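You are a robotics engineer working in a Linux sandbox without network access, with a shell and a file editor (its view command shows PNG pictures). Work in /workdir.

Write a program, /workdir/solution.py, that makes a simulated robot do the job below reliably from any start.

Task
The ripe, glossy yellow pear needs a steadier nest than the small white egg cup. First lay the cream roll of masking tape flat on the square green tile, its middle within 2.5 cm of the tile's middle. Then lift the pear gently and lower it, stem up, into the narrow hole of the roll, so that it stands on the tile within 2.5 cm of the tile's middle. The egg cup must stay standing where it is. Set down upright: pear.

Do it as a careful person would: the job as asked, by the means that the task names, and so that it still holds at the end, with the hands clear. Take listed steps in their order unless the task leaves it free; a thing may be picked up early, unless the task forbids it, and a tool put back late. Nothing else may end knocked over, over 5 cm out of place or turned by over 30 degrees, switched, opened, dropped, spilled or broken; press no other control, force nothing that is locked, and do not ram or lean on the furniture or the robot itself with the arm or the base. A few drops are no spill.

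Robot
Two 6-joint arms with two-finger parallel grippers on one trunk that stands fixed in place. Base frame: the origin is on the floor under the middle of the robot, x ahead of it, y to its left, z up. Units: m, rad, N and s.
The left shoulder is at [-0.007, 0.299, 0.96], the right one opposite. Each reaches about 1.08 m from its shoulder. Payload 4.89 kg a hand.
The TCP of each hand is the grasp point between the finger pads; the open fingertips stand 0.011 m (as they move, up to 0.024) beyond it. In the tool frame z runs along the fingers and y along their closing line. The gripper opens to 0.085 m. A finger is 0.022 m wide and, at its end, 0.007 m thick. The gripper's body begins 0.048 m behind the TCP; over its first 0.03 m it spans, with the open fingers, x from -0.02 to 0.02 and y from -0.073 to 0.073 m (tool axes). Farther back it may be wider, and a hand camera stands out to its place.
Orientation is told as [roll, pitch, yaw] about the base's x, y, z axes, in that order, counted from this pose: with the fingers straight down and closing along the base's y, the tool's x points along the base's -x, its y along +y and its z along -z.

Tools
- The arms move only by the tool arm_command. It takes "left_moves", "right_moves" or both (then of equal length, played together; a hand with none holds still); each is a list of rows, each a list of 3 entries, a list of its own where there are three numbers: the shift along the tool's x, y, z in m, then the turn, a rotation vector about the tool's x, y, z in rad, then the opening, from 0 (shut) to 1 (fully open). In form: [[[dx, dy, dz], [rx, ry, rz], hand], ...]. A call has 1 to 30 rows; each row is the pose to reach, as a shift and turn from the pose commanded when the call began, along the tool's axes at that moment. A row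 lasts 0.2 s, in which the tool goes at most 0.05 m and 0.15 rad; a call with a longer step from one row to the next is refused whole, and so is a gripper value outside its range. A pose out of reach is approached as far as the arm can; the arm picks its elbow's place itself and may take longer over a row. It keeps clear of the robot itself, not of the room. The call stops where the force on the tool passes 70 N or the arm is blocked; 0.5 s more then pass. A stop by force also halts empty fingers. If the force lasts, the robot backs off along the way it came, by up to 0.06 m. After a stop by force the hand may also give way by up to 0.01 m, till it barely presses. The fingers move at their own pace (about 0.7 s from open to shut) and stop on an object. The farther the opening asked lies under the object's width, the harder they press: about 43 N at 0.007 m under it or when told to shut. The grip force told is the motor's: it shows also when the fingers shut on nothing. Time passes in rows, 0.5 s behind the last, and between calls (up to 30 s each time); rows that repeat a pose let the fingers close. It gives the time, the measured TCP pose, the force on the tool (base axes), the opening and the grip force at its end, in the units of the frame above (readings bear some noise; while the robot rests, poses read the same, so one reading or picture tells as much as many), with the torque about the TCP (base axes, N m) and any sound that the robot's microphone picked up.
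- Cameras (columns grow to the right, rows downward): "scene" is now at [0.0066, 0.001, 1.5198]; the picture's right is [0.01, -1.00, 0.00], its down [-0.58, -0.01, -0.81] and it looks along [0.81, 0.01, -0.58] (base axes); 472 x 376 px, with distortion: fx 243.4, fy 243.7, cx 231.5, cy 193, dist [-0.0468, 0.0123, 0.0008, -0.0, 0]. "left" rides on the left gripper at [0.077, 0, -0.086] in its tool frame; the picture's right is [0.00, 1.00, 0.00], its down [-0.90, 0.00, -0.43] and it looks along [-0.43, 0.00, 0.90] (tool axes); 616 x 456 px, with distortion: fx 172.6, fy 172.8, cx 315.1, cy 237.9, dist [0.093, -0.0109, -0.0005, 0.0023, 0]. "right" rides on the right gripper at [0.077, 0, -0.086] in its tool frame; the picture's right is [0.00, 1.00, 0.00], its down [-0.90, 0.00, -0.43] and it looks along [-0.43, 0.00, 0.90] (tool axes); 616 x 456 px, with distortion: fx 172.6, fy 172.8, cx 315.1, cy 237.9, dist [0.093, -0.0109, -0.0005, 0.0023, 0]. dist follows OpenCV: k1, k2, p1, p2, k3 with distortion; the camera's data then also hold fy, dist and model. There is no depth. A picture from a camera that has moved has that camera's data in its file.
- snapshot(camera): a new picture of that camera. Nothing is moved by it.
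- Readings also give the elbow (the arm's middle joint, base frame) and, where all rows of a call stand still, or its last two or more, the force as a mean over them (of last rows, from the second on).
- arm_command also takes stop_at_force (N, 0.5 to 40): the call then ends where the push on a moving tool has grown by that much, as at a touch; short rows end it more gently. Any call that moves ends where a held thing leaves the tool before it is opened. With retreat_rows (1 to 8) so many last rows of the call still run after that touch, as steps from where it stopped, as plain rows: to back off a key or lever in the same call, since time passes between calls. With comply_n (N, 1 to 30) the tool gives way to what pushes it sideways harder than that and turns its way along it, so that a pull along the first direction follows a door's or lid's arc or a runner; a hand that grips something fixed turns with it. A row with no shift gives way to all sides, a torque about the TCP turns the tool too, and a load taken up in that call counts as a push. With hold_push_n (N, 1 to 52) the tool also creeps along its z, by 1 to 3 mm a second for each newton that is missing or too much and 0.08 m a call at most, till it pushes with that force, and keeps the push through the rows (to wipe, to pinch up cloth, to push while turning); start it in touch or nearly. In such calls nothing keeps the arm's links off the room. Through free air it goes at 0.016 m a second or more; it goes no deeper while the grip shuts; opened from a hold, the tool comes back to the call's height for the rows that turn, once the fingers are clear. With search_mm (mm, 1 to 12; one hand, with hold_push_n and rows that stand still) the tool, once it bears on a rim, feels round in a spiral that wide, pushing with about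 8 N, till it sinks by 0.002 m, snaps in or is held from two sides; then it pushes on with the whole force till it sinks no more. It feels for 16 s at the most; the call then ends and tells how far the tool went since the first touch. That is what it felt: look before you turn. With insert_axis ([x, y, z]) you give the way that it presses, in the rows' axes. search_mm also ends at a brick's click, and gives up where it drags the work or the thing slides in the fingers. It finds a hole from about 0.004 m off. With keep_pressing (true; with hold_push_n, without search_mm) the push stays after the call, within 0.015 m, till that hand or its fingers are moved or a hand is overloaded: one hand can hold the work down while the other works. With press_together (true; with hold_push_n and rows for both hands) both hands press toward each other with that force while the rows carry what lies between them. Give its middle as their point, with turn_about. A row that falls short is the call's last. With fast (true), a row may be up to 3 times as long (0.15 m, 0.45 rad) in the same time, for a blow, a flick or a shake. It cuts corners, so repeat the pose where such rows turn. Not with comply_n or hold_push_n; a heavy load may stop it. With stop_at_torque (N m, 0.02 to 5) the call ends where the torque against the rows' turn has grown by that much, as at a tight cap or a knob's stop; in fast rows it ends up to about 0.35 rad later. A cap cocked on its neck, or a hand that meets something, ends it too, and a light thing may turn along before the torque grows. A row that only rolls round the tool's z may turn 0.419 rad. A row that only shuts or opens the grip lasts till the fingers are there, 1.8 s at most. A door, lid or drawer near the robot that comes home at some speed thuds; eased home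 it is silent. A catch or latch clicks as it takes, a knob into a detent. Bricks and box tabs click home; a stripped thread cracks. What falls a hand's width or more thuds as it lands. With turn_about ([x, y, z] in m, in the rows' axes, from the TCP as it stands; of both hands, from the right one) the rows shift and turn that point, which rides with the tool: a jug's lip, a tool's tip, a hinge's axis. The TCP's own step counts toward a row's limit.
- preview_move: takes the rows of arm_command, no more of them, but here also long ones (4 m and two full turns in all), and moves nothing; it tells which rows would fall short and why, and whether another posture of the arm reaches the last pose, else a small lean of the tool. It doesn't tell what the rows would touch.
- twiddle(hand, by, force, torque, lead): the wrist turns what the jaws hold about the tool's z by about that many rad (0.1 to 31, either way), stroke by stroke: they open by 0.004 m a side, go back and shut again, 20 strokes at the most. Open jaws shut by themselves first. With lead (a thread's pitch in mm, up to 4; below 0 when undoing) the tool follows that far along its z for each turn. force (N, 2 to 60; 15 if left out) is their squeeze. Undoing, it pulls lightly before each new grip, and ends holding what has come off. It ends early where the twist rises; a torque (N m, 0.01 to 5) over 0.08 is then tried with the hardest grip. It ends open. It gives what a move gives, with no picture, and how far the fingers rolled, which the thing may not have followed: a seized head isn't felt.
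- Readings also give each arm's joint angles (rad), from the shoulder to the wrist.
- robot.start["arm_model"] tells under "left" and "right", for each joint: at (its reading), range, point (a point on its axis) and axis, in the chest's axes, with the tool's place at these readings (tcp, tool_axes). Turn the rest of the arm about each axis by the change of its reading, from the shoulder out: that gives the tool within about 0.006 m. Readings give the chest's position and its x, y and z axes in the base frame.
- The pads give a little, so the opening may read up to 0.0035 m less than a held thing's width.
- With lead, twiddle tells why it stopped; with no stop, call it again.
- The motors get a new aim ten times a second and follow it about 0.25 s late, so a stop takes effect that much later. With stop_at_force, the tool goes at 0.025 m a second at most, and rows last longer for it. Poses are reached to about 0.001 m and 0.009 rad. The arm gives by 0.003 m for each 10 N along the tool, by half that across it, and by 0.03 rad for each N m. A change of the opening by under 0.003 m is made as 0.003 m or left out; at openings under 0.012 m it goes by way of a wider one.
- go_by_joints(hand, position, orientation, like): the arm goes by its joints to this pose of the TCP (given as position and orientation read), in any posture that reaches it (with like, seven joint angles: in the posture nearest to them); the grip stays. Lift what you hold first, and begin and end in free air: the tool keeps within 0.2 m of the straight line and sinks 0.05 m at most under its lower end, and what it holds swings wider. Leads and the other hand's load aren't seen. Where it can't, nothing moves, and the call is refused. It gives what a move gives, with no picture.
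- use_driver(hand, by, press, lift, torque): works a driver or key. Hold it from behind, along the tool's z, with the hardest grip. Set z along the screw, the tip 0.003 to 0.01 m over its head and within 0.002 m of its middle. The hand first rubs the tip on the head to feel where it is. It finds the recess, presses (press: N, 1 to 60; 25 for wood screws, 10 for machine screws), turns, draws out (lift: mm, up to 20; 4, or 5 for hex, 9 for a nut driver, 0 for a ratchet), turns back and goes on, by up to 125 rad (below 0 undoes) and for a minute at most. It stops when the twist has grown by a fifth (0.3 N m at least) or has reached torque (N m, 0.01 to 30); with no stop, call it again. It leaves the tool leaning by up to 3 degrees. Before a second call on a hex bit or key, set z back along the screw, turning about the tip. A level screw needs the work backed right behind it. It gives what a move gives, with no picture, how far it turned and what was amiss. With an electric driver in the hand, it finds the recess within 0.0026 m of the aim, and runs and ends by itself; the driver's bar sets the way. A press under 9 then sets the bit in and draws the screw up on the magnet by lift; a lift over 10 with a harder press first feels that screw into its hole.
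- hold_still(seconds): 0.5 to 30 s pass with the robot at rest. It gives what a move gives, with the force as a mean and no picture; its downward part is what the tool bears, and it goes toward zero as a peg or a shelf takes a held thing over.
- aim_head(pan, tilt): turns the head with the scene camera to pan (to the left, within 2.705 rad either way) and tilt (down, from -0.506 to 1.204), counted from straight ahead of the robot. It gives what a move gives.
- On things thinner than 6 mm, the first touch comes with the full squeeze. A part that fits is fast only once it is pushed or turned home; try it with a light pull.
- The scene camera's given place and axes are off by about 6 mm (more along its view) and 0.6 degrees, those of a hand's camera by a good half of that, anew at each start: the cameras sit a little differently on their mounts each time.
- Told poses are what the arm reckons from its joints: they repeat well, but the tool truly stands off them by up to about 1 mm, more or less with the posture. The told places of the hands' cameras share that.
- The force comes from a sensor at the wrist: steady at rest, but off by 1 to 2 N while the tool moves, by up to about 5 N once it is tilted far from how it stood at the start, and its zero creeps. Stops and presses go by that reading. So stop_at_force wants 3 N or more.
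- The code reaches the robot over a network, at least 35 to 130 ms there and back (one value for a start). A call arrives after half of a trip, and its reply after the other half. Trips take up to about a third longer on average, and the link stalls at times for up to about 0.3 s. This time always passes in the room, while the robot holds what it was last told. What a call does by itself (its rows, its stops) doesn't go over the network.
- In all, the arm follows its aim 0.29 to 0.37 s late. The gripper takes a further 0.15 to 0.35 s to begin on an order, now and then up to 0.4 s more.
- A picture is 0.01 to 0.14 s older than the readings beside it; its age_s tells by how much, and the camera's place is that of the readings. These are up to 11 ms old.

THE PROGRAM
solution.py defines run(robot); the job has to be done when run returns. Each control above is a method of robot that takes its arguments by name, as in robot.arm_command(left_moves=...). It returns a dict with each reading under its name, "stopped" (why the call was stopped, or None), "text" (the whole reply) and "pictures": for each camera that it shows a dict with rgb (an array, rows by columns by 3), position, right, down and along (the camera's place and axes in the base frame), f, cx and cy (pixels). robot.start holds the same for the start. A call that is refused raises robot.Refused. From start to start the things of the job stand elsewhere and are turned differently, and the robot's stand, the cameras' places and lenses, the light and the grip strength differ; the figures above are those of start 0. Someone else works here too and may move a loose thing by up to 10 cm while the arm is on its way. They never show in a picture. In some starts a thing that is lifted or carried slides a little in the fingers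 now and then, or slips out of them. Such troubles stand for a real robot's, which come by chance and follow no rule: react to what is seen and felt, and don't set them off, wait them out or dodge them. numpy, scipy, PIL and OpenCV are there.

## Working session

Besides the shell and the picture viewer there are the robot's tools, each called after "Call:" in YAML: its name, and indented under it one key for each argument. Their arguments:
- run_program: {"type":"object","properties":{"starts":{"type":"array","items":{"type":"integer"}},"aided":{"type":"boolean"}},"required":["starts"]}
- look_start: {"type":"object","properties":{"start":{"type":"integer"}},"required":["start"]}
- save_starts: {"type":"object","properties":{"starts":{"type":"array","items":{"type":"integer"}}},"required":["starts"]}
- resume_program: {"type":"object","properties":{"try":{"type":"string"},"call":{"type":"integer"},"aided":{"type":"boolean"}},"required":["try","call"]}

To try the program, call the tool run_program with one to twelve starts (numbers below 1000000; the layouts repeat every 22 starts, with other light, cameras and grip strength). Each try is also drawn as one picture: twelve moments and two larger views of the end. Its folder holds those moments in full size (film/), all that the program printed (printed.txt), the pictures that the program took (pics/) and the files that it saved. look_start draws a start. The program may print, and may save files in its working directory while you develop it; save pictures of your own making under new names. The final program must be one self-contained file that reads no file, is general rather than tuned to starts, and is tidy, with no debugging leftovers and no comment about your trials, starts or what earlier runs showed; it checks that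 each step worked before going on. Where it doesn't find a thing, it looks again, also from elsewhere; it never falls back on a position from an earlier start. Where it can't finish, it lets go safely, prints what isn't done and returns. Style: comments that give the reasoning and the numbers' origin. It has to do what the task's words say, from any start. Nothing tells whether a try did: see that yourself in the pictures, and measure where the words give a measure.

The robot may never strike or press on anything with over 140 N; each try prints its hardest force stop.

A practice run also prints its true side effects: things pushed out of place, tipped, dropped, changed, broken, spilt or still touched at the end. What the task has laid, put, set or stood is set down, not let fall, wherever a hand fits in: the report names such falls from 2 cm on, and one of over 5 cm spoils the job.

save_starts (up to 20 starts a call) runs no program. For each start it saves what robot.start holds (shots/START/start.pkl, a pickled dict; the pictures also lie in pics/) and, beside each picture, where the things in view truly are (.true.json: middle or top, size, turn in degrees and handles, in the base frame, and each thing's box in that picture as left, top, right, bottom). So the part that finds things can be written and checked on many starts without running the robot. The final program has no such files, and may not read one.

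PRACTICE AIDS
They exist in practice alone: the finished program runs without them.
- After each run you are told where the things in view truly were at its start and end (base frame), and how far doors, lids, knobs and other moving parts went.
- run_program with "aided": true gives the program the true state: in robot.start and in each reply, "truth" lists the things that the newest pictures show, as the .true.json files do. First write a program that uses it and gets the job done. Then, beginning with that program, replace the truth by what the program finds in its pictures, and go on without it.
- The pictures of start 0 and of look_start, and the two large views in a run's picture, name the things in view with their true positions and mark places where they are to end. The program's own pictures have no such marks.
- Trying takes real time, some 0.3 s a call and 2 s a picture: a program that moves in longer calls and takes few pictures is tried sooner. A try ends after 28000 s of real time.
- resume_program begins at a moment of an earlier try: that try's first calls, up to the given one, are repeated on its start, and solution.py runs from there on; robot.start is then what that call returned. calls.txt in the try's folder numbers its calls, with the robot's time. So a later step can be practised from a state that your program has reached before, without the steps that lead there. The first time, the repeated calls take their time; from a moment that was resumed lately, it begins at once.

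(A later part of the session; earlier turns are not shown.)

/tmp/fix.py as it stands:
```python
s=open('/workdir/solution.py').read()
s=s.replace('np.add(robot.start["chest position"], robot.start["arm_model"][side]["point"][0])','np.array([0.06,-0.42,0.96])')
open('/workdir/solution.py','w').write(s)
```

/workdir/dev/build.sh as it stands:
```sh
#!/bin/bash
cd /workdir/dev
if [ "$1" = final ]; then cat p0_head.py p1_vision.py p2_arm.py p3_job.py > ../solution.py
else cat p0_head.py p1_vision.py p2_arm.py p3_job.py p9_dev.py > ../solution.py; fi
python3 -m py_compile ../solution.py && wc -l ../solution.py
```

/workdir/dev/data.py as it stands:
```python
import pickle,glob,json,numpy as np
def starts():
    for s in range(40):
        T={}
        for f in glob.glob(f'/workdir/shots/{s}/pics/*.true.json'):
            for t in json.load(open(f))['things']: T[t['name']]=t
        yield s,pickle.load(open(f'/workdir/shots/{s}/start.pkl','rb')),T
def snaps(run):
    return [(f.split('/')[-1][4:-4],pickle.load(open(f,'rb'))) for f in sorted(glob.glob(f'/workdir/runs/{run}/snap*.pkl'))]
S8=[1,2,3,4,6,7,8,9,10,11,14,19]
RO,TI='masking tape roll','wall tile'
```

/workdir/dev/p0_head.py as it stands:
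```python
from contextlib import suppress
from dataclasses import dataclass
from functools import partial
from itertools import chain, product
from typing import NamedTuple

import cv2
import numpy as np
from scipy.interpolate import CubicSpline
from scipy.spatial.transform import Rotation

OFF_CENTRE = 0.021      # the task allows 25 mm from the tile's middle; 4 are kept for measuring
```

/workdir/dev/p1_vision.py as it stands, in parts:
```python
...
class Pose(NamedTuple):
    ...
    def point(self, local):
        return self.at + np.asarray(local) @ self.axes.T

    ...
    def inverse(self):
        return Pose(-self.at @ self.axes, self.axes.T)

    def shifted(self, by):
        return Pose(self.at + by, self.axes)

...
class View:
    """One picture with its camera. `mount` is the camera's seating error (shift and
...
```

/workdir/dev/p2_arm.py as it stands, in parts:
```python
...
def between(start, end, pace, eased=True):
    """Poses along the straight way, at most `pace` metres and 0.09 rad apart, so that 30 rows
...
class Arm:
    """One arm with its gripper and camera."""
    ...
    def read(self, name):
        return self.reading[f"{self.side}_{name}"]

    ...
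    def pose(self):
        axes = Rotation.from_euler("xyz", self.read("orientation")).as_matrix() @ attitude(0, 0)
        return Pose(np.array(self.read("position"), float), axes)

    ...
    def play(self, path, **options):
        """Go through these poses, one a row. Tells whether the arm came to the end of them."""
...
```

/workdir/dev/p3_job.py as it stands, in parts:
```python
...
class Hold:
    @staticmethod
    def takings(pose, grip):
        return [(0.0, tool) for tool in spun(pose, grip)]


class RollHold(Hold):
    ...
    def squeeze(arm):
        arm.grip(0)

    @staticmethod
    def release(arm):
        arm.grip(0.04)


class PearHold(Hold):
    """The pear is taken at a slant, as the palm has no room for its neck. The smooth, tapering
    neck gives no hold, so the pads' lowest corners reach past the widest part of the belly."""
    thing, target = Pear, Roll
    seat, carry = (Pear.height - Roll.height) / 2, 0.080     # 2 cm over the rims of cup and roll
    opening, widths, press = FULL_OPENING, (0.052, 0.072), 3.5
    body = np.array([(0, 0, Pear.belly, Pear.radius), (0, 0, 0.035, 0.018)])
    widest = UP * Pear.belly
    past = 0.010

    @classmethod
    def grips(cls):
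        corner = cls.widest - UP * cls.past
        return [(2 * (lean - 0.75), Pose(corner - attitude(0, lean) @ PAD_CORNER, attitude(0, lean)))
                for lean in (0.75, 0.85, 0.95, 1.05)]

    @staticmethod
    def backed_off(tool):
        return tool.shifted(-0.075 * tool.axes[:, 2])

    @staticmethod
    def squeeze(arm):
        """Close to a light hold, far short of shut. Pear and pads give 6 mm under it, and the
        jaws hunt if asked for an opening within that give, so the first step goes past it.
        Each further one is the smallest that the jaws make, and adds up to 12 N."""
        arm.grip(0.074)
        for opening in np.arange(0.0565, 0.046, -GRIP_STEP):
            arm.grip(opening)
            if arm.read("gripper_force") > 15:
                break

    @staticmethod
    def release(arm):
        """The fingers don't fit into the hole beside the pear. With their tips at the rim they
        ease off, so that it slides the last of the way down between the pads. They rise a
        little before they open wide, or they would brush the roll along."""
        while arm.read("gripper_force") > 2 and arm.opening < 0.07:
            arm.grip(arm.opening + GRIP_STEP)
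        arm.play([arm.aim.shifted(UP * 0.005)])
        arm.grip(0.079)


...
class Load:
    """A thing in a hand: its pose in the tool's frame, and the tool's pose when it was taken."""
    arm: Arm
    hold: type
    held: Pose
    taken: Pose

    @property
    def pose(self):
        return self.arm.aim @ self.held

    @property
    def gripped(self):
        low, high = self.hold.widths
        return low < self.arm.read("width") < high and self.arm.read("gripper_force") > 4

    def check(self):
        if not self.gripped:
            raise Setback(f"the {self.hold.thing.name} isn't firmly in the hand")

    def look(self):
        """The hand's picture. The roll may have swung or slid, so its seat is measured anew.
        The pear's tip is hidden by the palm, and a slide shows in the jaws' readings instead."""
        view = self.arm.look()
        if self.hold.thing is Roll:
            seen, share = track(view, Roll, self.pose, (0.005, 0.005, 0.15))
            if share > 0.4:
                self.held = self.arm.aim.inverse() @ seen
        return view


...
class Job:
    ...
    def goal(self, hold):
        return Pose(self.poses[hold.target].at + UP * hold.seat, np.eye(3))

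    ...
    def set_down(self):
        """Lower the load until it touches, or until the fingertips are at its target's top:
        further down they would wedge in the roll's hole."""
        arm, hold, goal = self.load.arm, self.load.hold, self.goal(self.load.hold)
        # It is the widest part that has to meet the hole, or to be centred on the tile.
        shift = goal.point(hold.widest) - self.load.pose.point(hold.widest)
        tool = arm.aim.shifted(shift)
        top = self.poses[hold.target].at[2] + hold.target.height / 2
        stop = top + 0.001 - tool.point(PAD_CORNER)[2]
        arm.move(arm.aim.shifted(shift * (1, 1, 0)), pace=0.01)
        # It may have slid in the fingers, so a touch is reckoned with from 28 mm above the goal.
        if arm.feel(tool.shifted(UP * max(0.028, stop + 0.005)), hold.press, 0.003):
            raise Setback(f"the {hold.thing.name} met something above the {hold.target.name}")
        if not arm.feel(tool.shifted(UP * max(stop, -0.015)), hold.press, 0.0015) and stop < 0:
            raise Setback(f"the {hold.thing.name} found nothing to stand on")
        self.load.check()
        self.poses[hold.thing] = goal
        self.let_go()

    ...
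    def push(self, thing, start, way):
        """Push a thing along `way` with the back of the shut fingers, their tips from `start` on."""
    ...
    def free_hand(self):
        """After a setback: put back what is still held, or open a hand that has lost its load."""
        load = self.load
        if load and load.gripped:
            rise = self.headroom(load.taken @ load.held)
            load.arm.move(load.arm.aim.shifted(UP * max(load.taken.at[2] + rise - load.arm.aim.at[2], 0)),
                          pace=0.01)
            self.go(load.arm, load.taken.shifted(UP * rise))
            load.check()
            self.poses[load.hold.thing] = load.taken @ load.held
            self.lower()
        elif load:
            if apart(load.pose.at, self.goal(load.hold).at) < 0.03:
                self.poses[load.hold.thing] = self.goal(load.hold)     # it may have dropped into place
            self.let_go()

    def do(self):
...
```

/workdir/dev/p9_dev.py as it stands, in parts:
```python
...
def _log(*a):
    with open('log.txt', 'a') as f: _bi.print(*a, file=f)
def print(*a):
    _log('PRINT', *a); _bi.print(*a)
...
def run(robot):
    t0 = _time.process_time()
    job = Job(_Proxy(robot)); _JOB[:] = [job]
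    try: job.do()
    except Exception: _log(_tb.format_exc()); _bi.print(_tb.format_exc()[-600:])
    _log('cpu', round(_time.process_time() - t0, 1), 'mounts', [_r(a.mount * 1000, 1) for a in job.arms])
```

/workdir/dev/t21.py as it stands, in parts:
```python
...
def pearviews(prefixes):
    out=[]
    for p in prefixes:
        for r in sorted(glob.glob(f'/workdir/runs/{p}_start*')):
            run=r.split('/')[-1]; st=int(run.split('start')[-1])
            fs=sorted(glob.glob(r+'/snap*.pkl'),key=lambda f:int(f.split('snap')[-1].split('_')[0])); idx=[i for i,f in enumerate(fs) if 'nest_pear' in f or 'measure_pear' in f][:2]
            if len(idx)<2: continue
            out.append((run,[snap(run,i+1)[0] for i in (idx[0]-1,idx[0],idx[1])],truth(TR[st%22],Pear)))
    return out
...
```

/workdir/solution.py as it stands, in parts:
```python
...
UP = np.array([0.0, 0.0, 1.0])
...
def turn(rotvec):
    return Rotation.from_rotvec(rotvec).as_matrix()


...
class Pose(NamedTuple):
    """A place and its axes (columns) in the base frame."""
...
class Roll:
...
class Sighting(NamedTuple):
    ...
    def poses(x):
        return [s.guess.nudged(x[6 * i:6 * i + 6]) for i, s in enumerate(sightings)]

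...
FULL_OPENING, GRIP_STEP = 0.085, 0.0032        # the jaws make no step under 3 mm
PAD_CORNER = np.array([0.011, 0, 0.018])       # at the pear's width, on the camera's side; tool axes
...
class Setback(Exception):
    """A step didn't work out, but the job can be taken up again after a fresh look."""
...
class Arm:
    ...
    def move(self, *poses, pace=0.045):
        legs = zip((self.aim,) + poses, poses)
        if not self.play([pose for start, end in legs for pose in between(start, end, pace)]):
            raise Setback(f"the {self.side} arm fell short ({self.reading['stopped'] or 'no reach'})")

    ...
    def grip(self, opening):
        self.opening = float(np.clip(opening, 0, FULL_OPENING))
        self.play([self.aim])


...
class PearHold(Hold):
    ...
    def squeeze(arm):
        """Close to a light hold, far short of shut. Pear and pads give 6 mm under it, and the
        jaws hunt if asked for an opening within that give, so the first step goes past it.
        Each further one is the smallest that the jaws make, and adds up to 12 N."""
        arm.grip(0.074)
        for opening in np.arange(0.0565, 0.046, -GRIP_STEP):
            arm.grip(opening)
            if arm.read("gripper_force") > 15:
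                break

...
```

Call:
run_program:
  starts: [108,111,106,105,4,5,6,12,40,41]
  aided: true

```text
start 108: the program ran to its end; ended at 149 s after 78 calls; force stops 0; side effects: pear was let fall 3 cm into its place; picture: runs/020_start108/film.png
truly, at the start (base frame, m): masking tape roll middle [0.696, 0.275, 0.947], turned 0.0 degrees; wall tile middle [0.752, -0.055, 0.924], turned 92.0 degrees; pear middle [1.037, -0.429, 1.028], turned 49.0 degrees; egg cup middle [1.04, -0.425, 0.951], turned 48.0 degrees
truly, at the end (base frame, m): masking tape roll middle [0.75, -0.055, 0.953], turned -23.0 degrees; wall tile middle [0.752, -0.055, 0.924], turned 92.0 degrees; pear middle [0.752, -0.056, 0.977], turned 37.0 degrees; egg cup middle [1.04, -0.425, 0.951], turned 48.0 degrees
truly, parts that move: tap spout turns from -45 (shut) to 50 (open) degrees: 0 at the start, 0 to 0 on the way, 0 at the end; tap lever turns from 0 (shut) to 28 (open) degrees: -0 at the start, -0 to -0 on the way, -0 at the end; upper sink drawer slides from 0 (shut) to 380 (open) mm: 0 at the start, 0 to 0 on the way, 0 at the end; kettle lid turns from 0 (shut) to 82 (open) degrees: -0 at the start, -0 to -0 on the way, -0 at the end
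Done: the pear stands in the roll on the tile.

start 111: the program ran to its end; ended at 140 s after 74 calls; force stops 0; side effects: none; picture: runs/020_start111/film.png
truly, at the start (base frame, m): masking tape roll middle [0.646, 0.225, 0.947], turned 0.0 degrees; wall tile middle [0.812, -0.168, 0.924], turned 111.0 degrees; pear middle [1.028, -0.194, 1.028], turned 11.0 degrees; egg cup middle [1.033, -0.193, 0.951], turned 11.0 degrees
truly, at the end (base frame, m): masking tape roll middle [0.81, -0.168, 0.953], turned 1.0 degrees; wall tile middle [0.812, -0.168, 0.924], turned 111.0 degrees; pear middle [0.811, -0.17, 0.977], turned 20.0 degrees; egg cup middle [1.033, -0.193, 0.951], turned 11.0 degrees
truly, parts that move: tap spout turns from -45 (shut) to 50 (open) degrees: 0 at the start, 0 to 0 on the way, 0 at the end; upper sink drawer slides from 0 (shut) to 380 (open) mm: 0 at the start, 0 to 0 on the way, 0 at the end; tap lever turns from 0 (shut) to 28 (open) degrees: -0 at the start, -0 to -0 on the way, -0 at the end
Done: the pear stands in the roll on the tile.

start 106: the program ran to its end; ended at 149 s after 75 calls; force stops 0; side effects: pear was let fall 3 cm into its place; picture: runs/020_start106/film.png
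truly, at the start (base frame, m): masking tape roll middle [0.596, 0.325, 0.947], turned 0.0 degrees; wall tile middle [0.71, -0.09, 0.924], turned 28.0 degrees; pear middle [1.028, -0.356, 1.028], turned -166.0 degrees; egg cup middle [1.023, -0.357, 0.951], turned -167.0 degrees; steel scourer middle [0.684, 0.22, 0.942]
truly, at the end (base frame, m): masking tape roll middle [0.711, -0.088, 0.953], turned -35.0 degrees; wall tile middle [0.71, -0.09, 0.924], turned 28.0 degrees; pear middle [0.714, -0.088, 0.977], turned -174.0 degrees; egg cup middle [1.023, -0.356, 0.951], turned -166.0 degrees
truly, parts that move: tap spout turns from -45 (shut) to 50 (open) degrees: 0 at the start, 0 to 0 on the way, 0 at the end; tap lever turns from 0 (shut) to 28 (open) degrees: -0 at the start, -0 to -0 on the way, -0 at the end; upper sink drawer slides from 0 (shut) to 380 (open) mm: 0 at the start, 0 to 0 on the way, 0 at the end; kettle lid turns from 0 (shut) to 82 (open) degrees: -0 at the start, -0 to -0 on the way, -0 at the end
Done: the pear stands in the roll on the tile.

start 105: the program ran to its end; ended at 147 s after 75 calls; force stops 0; side effects: pear was let fall 3 cm into its place; picture: runs/020_start105/film.png
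truly, at the start (base frame, m): masking tape roll middle [0.646, 0.275, 0.947], turned 0.0 degrees; wall tile middle [0.72, -0.088, 0.924], turned 98.0 degrees; pear middle [0.934, -0.308, 1.028], turned -120.0 degrees; egg cup middle [0.931, -0.313, 0.951], turned -121.0 degrees; steel scourer middle [0.734, 0.17, 0.942]
truly, at the end (base frame, m): masking tape roll middle [0.722, -0.083, 0.953], turned -35.0 degrees; wall tile middle [0.72, -0.088, 0.924], turned 98.0 degrees; pear middle [0.72, -0.082, 0.977], turned -155.0 degrees; egg cup middle [0.931, -0.312, 0.951], turned -121.0 degrees
truly, parts that move: tap spout turns from -45 (shut) to 50 (open) degrees: 0 at the start, 0 to 0 on the way, 0 at the end; tap lever turns from 0 (shut) to 28 (open) degrees: -0 at the start, -0 to -0 on the way, -0 at the end; upper sink drawer slides from 0 (shut) to 380 (open) mm: 0 at the start, 0 to 0 on the way, 0 at the end
Done: the pear stands in the roll on the tile.

start 4: the program ran to its end; ended at 144 s after 75 calls; force stops 0; side effects: pear was let fall 3 cm into its place; picture: runs/020_start4/film.png
truly, at the start (base frame, m): masking tape roll middle [0.646, 0.225, 0.947], turned 0.0 degrees; wall tile middle [0.724, -0.168, 0.924], turned 162.0 degrees; pear middle [0.78, -0.481, 1.028], turned 110.0 degrees; egg cup middle [0.778, -0.476, 0.951], turned 110.0 degrees
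truly, at the end (base frame, m): masking tape roll middle [0.724, -0.166, 0.953], turned 1.0 degrees; wall tile middle [0.724, -0.168, 0.924], turned 162.0 degrees; pear middle [0.725, -0.165, 0.977], turned 162.0 degrees; egg cup middle [0.778, -0.476, 0.951], turned 109.0 degrees
truly, parts that move: tap spout turns from -45 (shut) to 50 (open) degrees: 0 at the start, 0 to 0 on the way, 0 at the end; upper sink drawer slides from 0 (shut) to 380 (open) mm: 0 at the start, 0 to 0 on the way, 0 at the end; tap lever turns from 0 (shut) to 28 (open) degrees: -0 at the start, -0 to -0 on the way, -0 at the end
Done: the pear stands in the roll on the tile.

start 5: the program ran to its end; ended at 145 s after 75 calls; force stops 0; side effects: pear was let fall 3 cm into its place; picture: runs/020_start5/film.png
truly, at the start (base frame, m): masking tape roll middle [0.646, 0.225, 0.947], turned 0.0 degrees; wall tile middle [0.68, -0.139, 0.924], turned 124.0 degrees; pear middle [0.829, -0.318, 1.028], turned 77.0 degrees; egg cup middle [0.83, -0.313, 0.951], turned 76.0 degrees; steel scourer middle [0.734, 0.12, 0.942]
truly, at the end (base frame, m): masking tape roll middle [0.681, -0.139, 0.953], turned -43.0 degrees; wall tile middle [0.68, -0.139, 0.924], turned 124.0 degrees; pear middle [0.682, -0.141, 0.977], turned 123.0 degrees; egg cup middle [0.83, -0.314, 0.951], turned 76.0 degrees
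truly, parts that move: tap spout turns from -45 (shut) to 50 (open) degrees: 0 at the start, 0 to 0 on the way, 0 at the end; tap lever turns from 0 (shut) to 28 (open) degrees: -0 at the start, -0 to -0 on the way, -0 at the end; upper sink drawer slides from 0 (shut) to 380 (open) mm: 0 at the start, 0 to 0 on the way, 0 at the end
Done: the pear stands in the roll on the tile.

start 6: the program ran to its end; ended at 144 s after 74 calls; force stops 0; side effects: pear was let fall 3 cm into its place; picture: runs/020_start6/film.png
truly, at the start (base frame, m): masking tape roll middle [0.646, 0.325, 0.947], turned 0.0 degrees; wall tile middle [0.722, -0.092, 0.924], turned -130.0 degrees; pear middle [0.924, -0.357, 1.028], turned 52.0 degrees; egg cup middle [0.927, -0.353, 0.951], turned 51.0 degrees
truly, at the end (base frame, m): masking tape roll middle [0.724, -0.094, 0.953], turned -36.0 degrees; wall tile middle [0.722, -0.092, 0.924], turned -130.0 degrees; pear middle [0.725, -0.094, 0.977], turned 38.0 degrees; egg cup middle [0.928, -0.354, 0.951], turned 51.0 degrees
truly, parts that move: tap spout turns from -45 (shut) to 50 (open) degrees: 0 at the start, 0 to 0 on the way, 0 at the end; tap lever turns from 0 (shut) to 28 (open) degrees: -0 at the start, -0 to -0 on the way, -0 at the end; upper sink drawer slides from 0 (shut) to 380 (open) mm: 0 at the start, 0 to 0 on the way, 0 at the end; kettle lid turns from 0 (shut) to 82 (open) degrees: -0 at the start, -0 to -0 on the way, -0 at the end
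Done: the pear stands in the roll on the tile.

start 12: the program ran to its end; ended at 145 s after 76 calls; force stops 0; side effects: pear was let fall 3 cm into its place; picture: runs/020_start12/film.png
truly, at the start (base frame, m): masking tape roll middle [0.646, 0.325, 0.947], turned 0.0 degrees; wall tile middle [0.688, -0.181, 0.924], turned -45.0 degrees; pear middle [0.75, -0.376, 1.028], turned 39.0 degrees; egg cup middle [0.754, -0.372, 0.951], turned 39.0 degrees
truly, at the end (base frame, m): masking tape roll middle [0.688, -0.184, 0.953], turned 11.0 degrees; wall tile middle [0.688, -0.181, 0.924], turned -44.0 degrees; pear middle [0.688, -0.187, 0.977], turned 33.0 degrees; egg cup middle [0.755, -0.372, 0.951], turned 38.0 degrees
truly, parts that move: tap spout turns from -45 (shut) to 50 (open) degrees: 0 at the start, 0 to 0 on the way, 0 at the end; tap lever turns from 0 (shut) to 28 (open) degrees: -0 at the start, -0 to -0 on the way, -0 at the end; upper sink drawer slides from 0 (shut) to 380 (open) mm: 0 at the start, 0 to 0 on the way, 0 at the end
Done: the pear stands in the roll on the tile.

start 40: the program ran to its end; ended at 150 s after 75 calls; force stops 0; side effects: none; picture: runs/020_start40/film.png
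truly, at the start (base frame, m): masking tape roll middle [0.596, 0.325, 0.947], turned 0.0 degrees; wall tile middle [0.71, -0.09, 0.924], turned 28.0 degrees; pear middle [1.028, -0.356, 1.028], turned -166.0 degrees; egg cup middle [1.023, -0.357, 0.951], turned -167.0 degrees; steel scourer middle [0.684, 0.22, 0.942]
truly, at the end (base frame, m): masking tape roll middle [0.71, -0.087, 0.953], turned -35.0 degrees; wall tile middle [0.71, -0.09, 0.924], turned 28.0 degrees; pear middle [0.712, -0.088, 0.977], turned -175.0 degrees; egg cup middle [1.023, -0.356, 0.951], turned -167.0 degrees
truly, parts that move: tap spout turns from -45 (shut) to 50 (open) degrees: 0 at the start, 0 to 0 on the way, 0 at the end; tap lever turns from 0 (shut) to 28 (open) degrees: -0 at the start, -0 to -0 on the way, -0 at the end; upper sink drawer slides from 0 (shut) to 380 (open) mm: 0 at the start, 0 to 0 on the way, 0 at the end; kettle lid turns from 0 (shut) to 82 (open) degrees: -0 at the start, -0 to -0 on the way, -0 at the end
Done: the pear stands in the roll on the tile.

start 41: the program ran to its end; ended at 168 s after 80 calls; force stops 0; side effects: none; picture: runs/020_start41/film.png
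truly, at the start (base frame, m): masking tape roll middle [0.696, 0.275, 0.947], turned 0.0 degrees; wall tile middle [0.725, -0.109, 0.924], turned -120.0 degrees; pear middle [0.759, -0.396, 1.026], turned 81.0 degrees; egg cup middle [0.76, -0.387, 0.951], turned 84.0 degrees
truly, at the end (base frame, m): masking tape roll middle [0.725, -0.109, 0.953], turned -17.0 degrees; wall tile middle [0.725, -0.109, 0.924], turned -120.0 degrees; pear middle [0.725, -0.109, 0.977], turned -180.0 degrees; egg cup middle [0.761, -0.387, 0.951], turned 84.0 degrees
truly, parts that move: tap spout turns from -45 (shut) to 50 (open) degrees: 0 at the start, 0 to 0 on the way, 0 at the end; tap lever turns from 0 (shut) to 28 (open) degrees: -0 at the start, -0 to -0 on the way, -0 at the end; upper sink drawer slides from 0 (shut) to 380 (open) mm: 0 at the start, 0 to 0 on the way, 0 at the end
Done: the pear stands in the roll on the tile.
```

```bash
cd /workdir/runs && for s in 111 40 41 108 106 105 4 5 6 12; do echo == $s; grep -E 'squeeze<take<nest|feel<set_down<deliver<nest|release<let_go' 020_start$s/log.txt | grep ' R ' | sed -E 's/^([0-9]+ t[0-9]+) R ([a-z]+<[a-z_]+)[^ ]* n[0-9]+ \[[^,]*, [^,]*, ([^]]*)\] \[[^]]*\] F \[[^,]*, [^,]*, ([^]]*)\]/\2 z\3 Fz\4/' | sed 's/grip<//; s/feel<set_down/dn/' | cut -c1-60 | tr '\n' '|'; echo; done
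```

```text
== 111
release z0.965 Fz0.1 w 0.04 0.1 |squeeze z1.022 Fz0.0 w 0.0745 0.1 |squeeze z1.022 Fz0.1 w 0.0624 25.1 |dn z1.003 Fz-1.3 w 0.0624 25.2 |dn z0.998 Fz-0.6 w 0.0624 24.8 |release z0.999 Fz-1.7 w 0.0632 16.1 |release z0.998 Fz0.7 w 0.0637 0.3 |release<let_go z1.003 Fz0.2 w 0.0637 0.1 |release z1.003 Fz0.4 w 0.0797 0.1 |
== 40
squeeze z1.023 Fz0.3 w 0.0745 0.0 |squeeze z1.024 Fz2.5 w 0.0612 21.0 |dn z1.005 Fz-1.5 w 0.0612 21.0 |dn z1.0 Fz-1.3 w 0.0612 21.3 |release z1.0 Fz0.3 w 0.0623 11.3 |release z1.0 Fz0.1 w 0.0633 0.0 |release<let_go z1.006 Fz-0.3 w 0.0633 0.1 |release z1.006 Fz-0.4 w 0.0791 0.0 |
== 41
squeeze z1.021 Fz0.5 w 0.0739 0.1 |squeeze z1.021 Fz0.4 w 0.0636 13.5 |squeeze z1.021 Fz0.9 w 0.0628 20.3 |dn z1.006 Fz0.1 w 0.0619 19.8 |dn z1.0 Fz0.2 w 0.0619 19.5 |release z1.0 Fz0.2 w 0.0628 15.6 |release z1.0 Fz0.1 w 0.0636 8.9 |release z1.0 Fz1.5 w 0.0632 0.0 |release<let_go z1.005 Fz1.5 w 0.0632 0.0 |release z1.005 Fz1.6 w 0.0792 0.1 |
== 108
squeeze z1.021 Fz0.8 w 0.074 0.1 |squeeze z1.021 Fz1.0 w 0.0616 13.4 |squeeze z1.021 Fz1.3 w 0.0604 22.5 |dn z1.004 Fz-0.5 w 0.0604 22.3 |dn z0.999 Fz-0.5 w 0.0604 22.8 |release z1.0 Fz-0.6 w 0.0612 12.7 |release z0.999 Fz-0.6 w 0.0628 6.3 |release z0.999 Fz1.1 w 0.0632 0.1 |release<let_go z1.004 Fz0.3 w 0.0636 0.0 |release z1.005 Fz0.8 w 0.0796 0.1 |
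== 106
squeeze z1.022 Fz-0.6 w 0.0744 0.2 |squeeze z1.022 Fz-0.8 w 0.0624 23.7 |dn z1.005 Fz-3.2 w 0.0624 23.0 |dn z1.0 Fz-2.7 w 0.0624 23.1 |release z1.0 Fz-2.8 w 0.0631 14.0 |release z1.0 Fz-1.3 w 0.0629 0.0 |release<let_go z1.005 Fz-1.5 w 0.0629 0.0 |release z1.005 Fz-1.6 w 0.0787 0.1 |
== 105
squeeze z1.022 Fz0.8 w 0.0744 0.1 |squeeze z1.022 Fz3.2 w 0.0624 26.2 |dn z1.006 Fz-2.9 w 0.0624 25.5 |dn z1.0 Fz-2.4 w 0.0624 25.5 |release z1.0 Fz-2.0 w 0.0632 15.6 |release z1.001 Fz-0.9 w 0.0632 0.1 |release<let_go z1.005 Fz-1.0 w 0.0632 0.1 |release z1.006 Fz-0.9 w 0.0792 0.0 |
== 4
release z0.973 Fz0.4 w 0.04 0.0 |squeeze z1.023 Fz-0.4 w 0.0744 0.1 |squeeze z1.024 Fz2.6 w 0.0616 23.0 |dn z1.006 Fz-3.0 w 0.0616 23.0 |dn z1.001 Fz-2.6 w 0.0616 23.1 |release z1.001 Fz-2.6 w 0.0628 13.8 |release z1.001 Fz-1.0 w 0.0632 0.1 |release<let_go z1.006 Fz-1.3 w 0.0632 0.1 |release z1.006 Fz-1.3 w 0.0792 0.0 |
== 5
squeeze z1.022 Fz1.6 w 0.0739 0.0 |squeeze z1.023 Fz1.9 w 0.0616 21.5 |dn z1.006 Fz-0.7 w 0.0616 21.1 |dn z1.0 Fz0.0 w 0.0616 21.4 |release z1.001 Fz-0.1 w 0.0627 12.4 |release z1.001 Fz1.9 w 0.0636 0.2 |release<let_go z1.006 Fz0.9 w 0.0636 0.0 |release z1.006 Fz0.9 w 0.0796 0.0 |
== 6
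squeeze z1.021 Fz-0.7 w 0.0739 0.0 |squeeze z1.022 Fz-1.0 w 0.0612 22.0 |dn z1.004 Fz-2.4 w 0.0603 20.3 |dn z0.999 Fz-2.0 w 0.0603 20.3 |release z0.999 Fz-0.7 w 0.06 0.8 |release<let_go z1.004 Fz-1.8 w 0.06 0.0 |release z1.004 Fz-1.8 w 0.0792 0.1 |
== 12
squeeze z1.025 Fz1.7 w 0.0739 0.0 |squeeze z1.025 Fz3.8 w 0.0611 13.0 |squeeze z1.025 Fz4.1 w 0.0595 18.9 |dn z1.006 Fz-0.8 w 0.0595 15.2 |dn z1.002 Fz-0.4 w 0.0595 15.4 |release z1.002 Fz-0.8 w 0.0605 11.5 |release z1.002 Fz0.9 w 0.06 0.2 |release<let_go z1.007 Fz0.1 w 0.06 0.1 |release z1.007 Fz0.0 w 0.0792 0.2 |
```

```bash
cd /workdir/dev && cat > slides.py <<'E'
import sys,glob,re,numpy as np,pickle
exec(open('V.py').read())
for p in sys.argv[1:]:
  for d in sorted(glob.glob(f'/workdir/runs/{p}_start*'),key=lambda x:int(x.split('start')[-1])):
    fs=sorted(glob.glob(d+'/snap*.pkl'),key=lambda f:int(f.split('snap')[-1].split('_')[0])); o=[]; ref=None
    for f in fs:
        if f.endswith('take.pkl') or f.endswith('deliver.pkl'):
            s=pickle.load(open(f,'rb')); v=View(s['pic'],np.zeros(6))
            if f.endswith('take.pkl'):
                nm=min(('pear',RO),key=lambda n:np.linalg.norm(np.array(s['T'][n]['centre'])-v.told.at)); o.append('|'+nm[:4])
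            q=v.told.inverse().point(np.array(s['T'][nm]['centre']))
            if f.endswith('take.pkl'): ref=q
            else: o.append(str((v.told.axes@(q-ref)*1000).round().astype(int)).replace('  ',' ')+str(s['T'][nm]['tilt']))
    print(p,d.split('start')[-1],*o)
E
python3 slides.py 012 013 016 020
```

```text
012 0 |mask [-3 2 65]2 [-1 2 65]1 |mask
012 1 |mask [ 0 -1 64]2 [ 3 -2 64]1 |mask [-57 -11 23]0 [193 -5 -16]0
012 3 |mask [-1 -2 65]2 [ 0 -2 65]1 |pear [-56 -27 40]7 [-40 -18 59]15
012 4 |mask [-1 2 64]2 [ 1 1 65]2 |pear [-35  7 62]5 [-44 -9 56]4
012 5 |mask [-6 1 63]2 [-2 2 62]1 |pear [-45 -9 53]12
012 6 |mask [-1 2 65]2 [ 3 2 65]1 |pear [-51 -5 52]6 [-41 -14 59]6
012 7 |mask [-5 -7 65]2 [-6 -2 65]2 |pear [-31 -4 65]9 [-41 -12 60]3
012 8 |mask [-5 2 64]2 [-1 5 64]1 |pear [-32  1 67]6 [-32 -12 66]5
012 9 |mask [-3 -1 65]2 [-2 2 60]3 |pear [-23 16 66]14 [-37 -5 61]6
012 10 |mask [ 2 1 66]2 [ 8 0 64]2 |pear [-34 -5 64]8 [-37 -11 62]7
012 11 |mask [-1 2 65]2 [ 1 2 65]1 |pear |pear
012 12 |mask [ 0 -2 65]2 [ 3 0 64]2 |pear [-54 -3 51]8 [-44 -6 60]7
013 0 |mask [0 3 0]2 [-1 2 0]1 |mask [ 0  0 -20]0 [120 -68 -67]0
013 1 |mask [-1 1 -1]2 [-1 0 0]1 |pear [ 1 1 -1]9 [-1 0 -1]22
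013 3 |mask [ 2 -5 0]2 [ 0 -4 -1]1 |pear [ 0 0 -1]8 [ 0 0 -2]5
013 5 |mask [-3 -3 -3]4 [-5 1 -3]3 |pear [ 2 0 -1]7 [ 2 0 -3]1
013 11 |mask [2 1 0]2 [1 1 0]0 |pear [1 1 0]7 [0 1 0]13 |pear [ 0 0 -1]39 [ 1 1 -1]8
013 13 |mask [-1 2 0]2 [-1 2 0]2 |pear [ 0 1 -1]9 [-1 1 -1]27
016 1 |mask [ 0 1 -1]2 [-1 0 0]1 |pear [ 1 1 -1]8 [ 1 1 -1]2
016 11 |mask [1 2 0]2 [1 2 0]1 |pear [ 1 1 -1]7 [ 0 1 -1]4
016 13 |mask [-1 2 -1]2 [-1 1 -1]2 |pear [ 0 1 -1]9 [-1 1 0]2
016 14 |mask [0 1 0]2 [ 0 1 -6]1 |pear [ 1 1 -1]6 [ 1 -1 -3]4
016 15 |mask [3 2 0]2 [4 0 0]1 |pear [ 0 0 -1]7 [0 1 0]2
016 16 |mask [7 0 1]3 [ 7 -2 1]1 |pear [1 2 0]6 [1 2 0]4
016 17 |mask [2 9 0]2 [ 5 7 -7]2 |pear [ 1 0 -1]7 [ 0 1 -1]2
016 18 |mask [5 1 0]2 [ 5 -1 0]1 |pear [ 1 0 -1]8 [ 0 1 -1]3
016 19 |mask [-4 2 -1]2 [-3 3 0]3 |pear [ 1 0 -1]16 [ 0 0 -4]4
016 20 |mask [1 1 0]2 [1 1 0]1 |pear [ 0 0 -1]7 [0 1 0]2
016 21 |mask [ 0 -1 -1]2 [-1 -1 0]1 |pear [0 0 0]6 [ 1 1 -1]3
016 27 |mask [-3 -1 0]2 [-3 2 0]3 |pear [ 1 1 -1]6 [ 1 1 -1]2
020 4 |mask [ 0 3 -1]2 [1 4 0]1 |pear [ 1 0 -1]7 [ 0 1 -1]4
020 5 |mask [-4 -2 -3]2 [-5 1 -3]2 |pear [ 1 -1 0]6 [ 2 -1 -1]2
020 6 |mask [ 0 -2 -6]2 [ -1 -2 -13]1 |pear [ 0 0 -1]9 [ 0 0 -1]3
020 12 |mask [ 2 -2 0]2 [ 3 -1 -6]2 |pear [ 1 -1 -2]11 [ 0 -1 -2]5
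020 40 |mask [ 3 -1 0]2 [ 3 -3 -1]1 |pear [ 0 1 -1]6 [ 1 1 -1]4
020 41 |mask [ 0 -4 -9]2 [ -2 -3 -14]1 |pear [ 1 0 -1]16 [-4 1 0]5
020 105 |mask [-1 -4 -2]4 [-2 -2 -2]1 |pear [-1 0 -1]6 [-1 0 0]4
020 106 |mask [ 1 -3 0]2 [-1 -3 0]1 |pear [ 0 2 -1]8 [ 1 1 -1]2
020 108 |mask [-1 -3 -2]2 [-2 -3 -3]2 |pear [ 0 0 -1]9 [ 0 0 -1]3
020 111 |mask [-4 -4 -1]3 [-4 -4 -1]1 |pear [ 1 0 -1]8 [ 1 0 -1]2
```

```bash
cd /workdir/dev && cat > x_slide.py <<'E'

def run(robot):
    arm=Arm(robot,'right')
    w,f=arm.read('width'),arm.read('gripper_force')
    arm.opening=min((0.0565,0.0533,0.0501),key=lambda a:abs((w-a)*3300-f))
    last=None; out=[]
    def rep():
        nonlocal last
        r=robot.snapshot(camera='right'); t=r['truth']; t=t.get('things',t) if isinstance(t,dict) else t
        p=[x for x in t if x['name']=='pear'][0]
        q=arm.pose.inverse().point(np.array(p['centre']))*1000
        if last is None or np.linalg.norm(q-last)>1.5:
            print('t%.0f'%arm.reading['t'],np.round(q).astype(int),p['tilt'],arm.read('width'),arm.read('gripper_force')); last=q
    rep()
    a=arm.aim
    for k in range(24):
        if not arm.play(between(arm.aim,a.shifted(np.array([-0.12,0,0])*((k+1)%2)),0.02)): print('stop',arm.reading['stopped']); rep(); break
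        rep()
    print('end t%.0f'%arm.reading['t'])
E
cat p0_head.py p1_vision.py p2_arm.py x_slide.py > ../solution.py; python3 /tmp/fix.py; cd ../runs; for r in 017_start108 017_start105 016_start14 016_start19 016_start17; do echo $r $(grep 'move<take<nest' $r/log.txt | tail -1 | cut -c1-130); done
```

```text
017_start108 56 t104 R move<take<nest_pear n3 [1.032, -0.43, 1.046] [0.16, -0.78, -0.21] F [0.0, 0.6, -1.2] w 0.0608 21.9
017_start105 55 t102 R move<take<nest_pear n3 [0.929, -0.305, 1.048] [-0.17, -0.71, 0.11] F [0.1, -1.3, -3.4] w 0.0605 22.1
016_start14 56 t108 R move<take<nest_pear n3 [0.663, -0.31, 1.048] [-0.13, -0.82, 0.1] F [-0.2, -0.5, -4.5] w 0.0609 21.1
016_start19 55 t106 R move<take<nest_pear n3 [0.758, -0.393, 1.049] [0.13, -0.45, -1.18] F [-0.9, -0.6, -2.8] w 0.0612 27.5
016_start17 55 t100 R move<take<nest_pear n3 [0.928, -0.307, 1.047] [-0.17, -0.7, 0.11] F [2.2, -0.6, -3.3] w 0.0616 16.2
```

Call:
resume_program:
  try: "017_start108"
  call: 56
  aided: true

```text
start 108: the program ran to its end; ended at 163 s after 47 calls; force stops 0; side effects: pear was dropped, not set down; pear was let fall 8 cm into its place; picture: runs/021_start108/film.png
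truly, at the start (base frame, m): masking tape roll middle [0.696, 0.275, 0.947], turned 0.0 degrees; wall tile middle [0.752, -0.055, 0.924], turned 92.0 degrees; pear middle [1.037, -0.429, 1.028], turned 49.0 degrees; egg cup middle [1.04, -0.425, 0.951], turned 48.0 degrees
truly, at the end (base frame, m): masking tape roll middle [0.751, -0.054, 0.953], turned -23.0 degrees; wall tile middle [0.752, -0.055, 0.924], turned 92.0 degrees; pear middle [0.847, -0.401, 0.945], turned 81.0 degrees; egg cup middle [1.047, -0.426, 0.951], turned 28.0 degrees; safety glasses middle [0.95, -0.551, 0.937], turned 0.0 degrees; kettle lid middle [0.981, -0.855, 1.135], turned to -0.0 degrees (shut 0.0, open 82.0); kettle base middle [0.98, -0.852, 0.931], turned -90.0 degrees
truly, parts that move: kettle lid turns from 0 (shut) to 82 (open) degrees: -0 at the start, -0 to -0 on the way, -0 at the end
t104 [-4  1  3] 7 0.0608 22.5
t122 [-2  1  3] 5 0.0604 21.1
t125 [2 4 3] 4 0.0588 15.2
t130 [5 4 3] 5 0.0584 13.8
t135 [7 5 4] 8 0.0576 12.0
t150 [10  6  5] 10 0.0568 9.9
t153 [12  6  6] 13 0.0564 9.3
t155 [14  6  6] 18 0.056 8.3
t158 [15  6  7] 25 0.056 8.7
t160 [14  5  6] 14 0.056 8.2
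stop stopped in row 9 (right hand): the held thing left the tool; the commanded pose is now the measured one
t163 [121  10  25] 111 0.0524 0.0
end t163
```

Call:
resume_program:
  try: "017_start105"
  call: 55
  aided: true

```text
start 105: the program ran to its end; ended at 138 s after 29 calls; force stops 0; side effects: pear is still touched; picture: runs/022_start105/film.png
truly, at the start (base frame, m): masking tape roll middle [0.646, 0.275, 0.947], turned 0.0 degrees; wall tile middle [0.72, -0.088, 0.924], turned 98.0 degrees; pear middle [0.934, -0.308, 1.028], turned -120.0 degrees; egg cup middle [0.931, -0.313, 0.951], turned -121.0 degrees; steel scourer middle [0.734, 0.17, 0.942]
truly, at the end (base frame, m): masking tape roll middle [0.72, -0.085, 0.953], turned -30.0 degrees; wall tile middle [0.72, -0.088, 0.924], turned 98.0 degrees; pear middle [0.949, -0.31, 1.024], turned -123.0 degrees; egg cup middle [0.934, -0.313, 0.951], turned -127.0 degrees; safety glasses middle [0.9, -0.551, 0.937], turned 0.0 degrees
truly, parts that move: tap spout turns from -45 (shut) to 50 (open) degrees: 0 at the start, 0 to 0 on the way, 0 at the end; tap lever turns from 0 (shut) to 28 (open) degrees: -0 at the start, -0 to -0 on the way, -0 at the end; upper sink drawer slides from 0 (shut) to 380 (open) mm: 0 at the start, 0 to 0 on the way, 0 at the end
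t102 [-3 -2  5] 4 0.0605 21.7
t115 [-3 -5  9] 5 0.058 23.3
t128 [-1 -6 17] 7 0.0564 16.3
t133 [-1 -5 22] 11 0.0553 9.6
stop stopped in row 9 (right hand): the held thing left the tool; the commanded pose is now the measured one
t138 [ 1 -1 32] 35 0.0528 0.8
end t138
```

Call:
resume_program:
  try: "016_start19"
  call: 55
  aided: true

```text
start 19: the program ran to its end; ended at 170 s after 49 calls; force stops 0; side effects: pear is still touched; picture: runs/023_start19/film.png
truly, at the start (base frame, m): masking tape roll middle [0.696, 0.275, 0.947], turned 0.0 degrees; wall tile middle [0.725, -0.109, 0.924], turned -120.0 degrees; pear middle [0.759, -0.396, 1.026], turned 81.0 degrees; egg cup middle [0.76, -0.387, 0.951], turned 84.0 degrees; steel scourer middle [0.784, 0.17, 0.942]
truly, at the end (base frame, m): masking tape roll middle [0.724, -0.108, 0.953], turned -26.0 degrees; wall tile middle [0.725, -0.109, 0.924], turned -120.0 degrees; pear middle [0.756, -0.386, 1.039], turned 74.0 degrees; egg cup middle [0.76, -0.387, 0.951], turned 84.0 degrees; safety glasses middle [0.95, -0.551, 0.937], turned 0.0 degrees
truly, parts that move: tap spout turns from -45 (shut) to 50 (open) degrees: 0 at the start, 0 to 0 on the way, 0 at the end; tap lever turns from 0 (shut) to 28 (open) degrees: -0 at the start, -0 to -0 on the way, -0 at the end; upper sink drawer slides from 0 (shut) to 380 (open) mm: 0 at the start, 0 to 0 on the way, 0 at the end
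t106 [-3  0  2] 16 0.0612 27.2
t111 [-3  0  4] 16 0.0588 25.0
t116 [-2  1  4] 15 0.0581 23.6
t121 [2 1 5] 17 0.0581 22.4
t124 [4 1 6] 18 0.0576 24.8
t155 [7 1 6] 17 0.0571 22.9
t166 [9 0 6] 18 0.0559 16.4
t170 [11  0  6] 18 0.0557 11.0
end t170
```

Call:
resume_program:
  try: "016_start17"
  call: 55
  aided: true

```text
start 17: the program ran to its end; ended at 160 s after 49 calls; force stops 0; side effects: pear is still touched; picture: runs/024_start17/film.png
truly, at the start (base frame, m): masking tape roll middle [0.646, 0.275, 0.947], turned 0.0 degrees; wall tile middle [0.72, -0.088, 0.924], turned 98.0 degrees; pear middle [0.934, -0.308, 1.028], turned -120.0 degrees; egg cup middle [0.931, -0.313, 0.951], turned -121.0 degrees; steel scourer middle [0.734, 0.17, 0.942]
truly, at the end (base frame, m): masking tape roll middle [0.718, -0.088, 0.953], turned -30.0 degrees; wall tile middle [0.72, -0.088, 0.924], turned 98.0 degrees; pear middle [0.941, -0.314, 1.037], turned -117.0 degrees; egg cup middle [0.932, -0.313, 0.951], turned -121.0 degrees; safety glasses middle [0.9, -0.551, 0.937], turned 0.0 degrees
truly, parts that move: tap spout turns from -45 (shut) to 50 (open) degrees: 0 at the start, 0 to 0 on the way, 0 at the end; tap lever turns from 0 (shut) to 28 (open) degrees: -0 at the start, -0 to -0 on the way, -0 at the end; upper sink drawer slides from 0 (shut) to 380 (open) mm: 0 at the start, 0 to 0 on the way, 0 at the end
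t100 [-6 -1  3] 7 0.0616 16.4
t112 [-5 -3  4] 3 0.0612 14.4
t137 [-4 -4  7] 3 0.06 12.2
t145 [-5 -5 10] 5 0.0596 9.4
t152 [-2 -6 17] 9 0.058 6.0
end t160
```

```bash
cd /workdir/dev && python3 - <<'E'
s=open('p3_job.py').read()
s=s.replace("    past = 0.010\n","")
s=s.replace('''        corner = cls.widest - UP * cls.past
''','''        # Each millimetre past the belly is one more that the pear has to slide in the hole.
        corner = cls.widest - UP * 0.004
''')
old=s[s.index('''    @staticmethod
    def squeeze(arm):
        """Close to a light hold'''):s.index('''    @staticmethod
    def release(arm):
        """The fingers don't fit''')]
new='''    @classmethod
    def squeeze(cls, arm):
        """Close to a light hold, far short of shut. Pear and pads give 6 mm under it, and the
        jaws hunt if asked for an opening within that give, so the second step goes past it."""
        arm.grip(0.074)
        arm.grip(0.0565)
        cls.tighten(arm, 15)

    @staticmethod
    def tighten(arm, force):
        """Close by the smallest steps that the jaws make; each adds up to 12 N."""
        while arm.read("gripper_force") < force and arm.opening > 0.048:
            arm.grip(arm.opening - GRIP_STEP)

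'''
s=s.replace(old,new)
s=s.replace('''        arm.grip(0)

    @staticmethod
    def release(arm):
        arm.grip(0.04)''','''        arm.grip(0)

    @staticmethod
    def tighten(arm, force):
        """Told to shut, the jaws follow the wall by themselves."""

    @staticmethod
    def release(arm):
        arm.grip(0.04)''')
s=s.replace("(0.052, 0.072)","(0.050, 0.072)")
old=s[s.index('''    @property
    def gripped(self):'''):s.index('''    def look(self):
        """The hand's picture.''')]
new='''    def gripped(self):
        """Take up any slack that a slide has left, and tell whether the thing is still there."""
        self.hold.tighten(self.arm, 10)
        low, high = self.hold.widths
        return low < self.arm.read("width") < high and self.arm.read("gripper_force") > 3

    def check(self):
        if not self.gripped():
            raise Setback(f"the {self.hold.thing.name} has slipped out of the hand")

'''
s=s.replace(old,new)
s=s.replace("if load and load.gripped:","if load and load.gripped():")
s=s.replace("stop = top + 0.001 - tool.point(PAD_CORNER)[2]","stop = top + 0.0005 - tool.point(PAD_CORNER)[2]")
# a hand that has lost the pear has closed a little, and must open again
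s=s.replace('''        arm.play([arm.aim.shifted(UP * 0.005)])
        arm.grip(0.079)''','''        arm.play([arm.aim.shifted(UP * 0.005)])
        arm.grip(0.079)''')
open('p3_job.py','w').write(s)

d=open('p9_dev.py').read()
if 'FAULT' not in d:
    d=d.replace("def run(robot):\n",'''FAULT = None
_once = set()
def _fault(job):
    """Deliberate mishaps, to practise the recoveries."""
    hover, set_down, deliver = Job.hover, Job.set_down, Job.deliver
    rng = np.random.default_rng(int(abs(job.robot.start['left_position'][0]) * 1e5) + int(job.robot.start['pictures']['scene']['rgb'].sum() % 1000))
    def first(tag):
        if tag in _once: return False
        _once.add(tag); return True
    def bad_deliver(self):
        arm, pear = self.load.arm, self.load.hold.thing is Pear
        if FAULT == ('drop' if pear else 'droproll') and first('d'):
            to = self.goal(self.load.hold).at - self.load.pose.at; to[2] = 0
            arm.move(arm.aim.shifted(to * rng.uniform(0.3, 0.7)), pace=0.03)
            _log('FAULT drop'); keep = arm.opening; arm.grip(0.08); arm.grip(keep)
            raise Setback('fault')
        if FAULT == 'back' and first('b' + str(pear)):
            self.hover(); raise Setback('fault')
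        return deliver(self)
    def bad_set_down(self):
        arm = self.load.arm
        if self.load.hold.thing is Pear and FAULT == 'lean' and first('l'):
            a = rng.uniform(0, 2 * np.pi); R = turn(np.array([np.cos(a), 0.5 * np.sin(a), 0]) * rng.uniform(0.0, 0.1) + arm.aim.axes[:, 1] * rng.choice([0.35, 0.6]))
            b = self.load.pose.point(PearHold.widest)
            arm.move(Pose(b + R @ (arm.aim.at - b), R @ arm.aim.axes), pace=0.01); _log('FAULT lean')
            self.load.held = arm.aim.inverse() @ Pose(b - PearHold.widest, np.eye(3))
        set_down(self)
        if self.pear_taken and FAULT == 'shove' and first('s'):
            a = rng.uniform(0, 2 * np.pi); off = np.array([np.cos(a), np.sin(a), 0]); _log('FAULT shove', off)
            self.push(Roll, self.poses[Roll].at + (Roll.radius + 0.006) * off, -0.034 * off)
    Job.deliver, Job.set_down = bad_deliver, bad_set_down
def run(robot):
''').replace("    try: job.do()","    if FAULT: _fault(job)\n    try: job.do()")
    open('p9_dev.py','w').write(d)
b=open('build.sh').read()
if 'FAULT' not in b:
    b=b.replace('python3 -m py_compile','''if [ -n "$1" ] && [ "$1" != final ]; then sed -i "s/^FAULT = None/FAULT = '$1'/" ../solution.py; fi
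python3 -m py_compile''')
    open('build.sh','w').write(b)
E
./build.sh lean; grep -n "^FAULT" ../solution.py
```

```text
1276 ../solution.py
1239:FAULT = 'lean'
```

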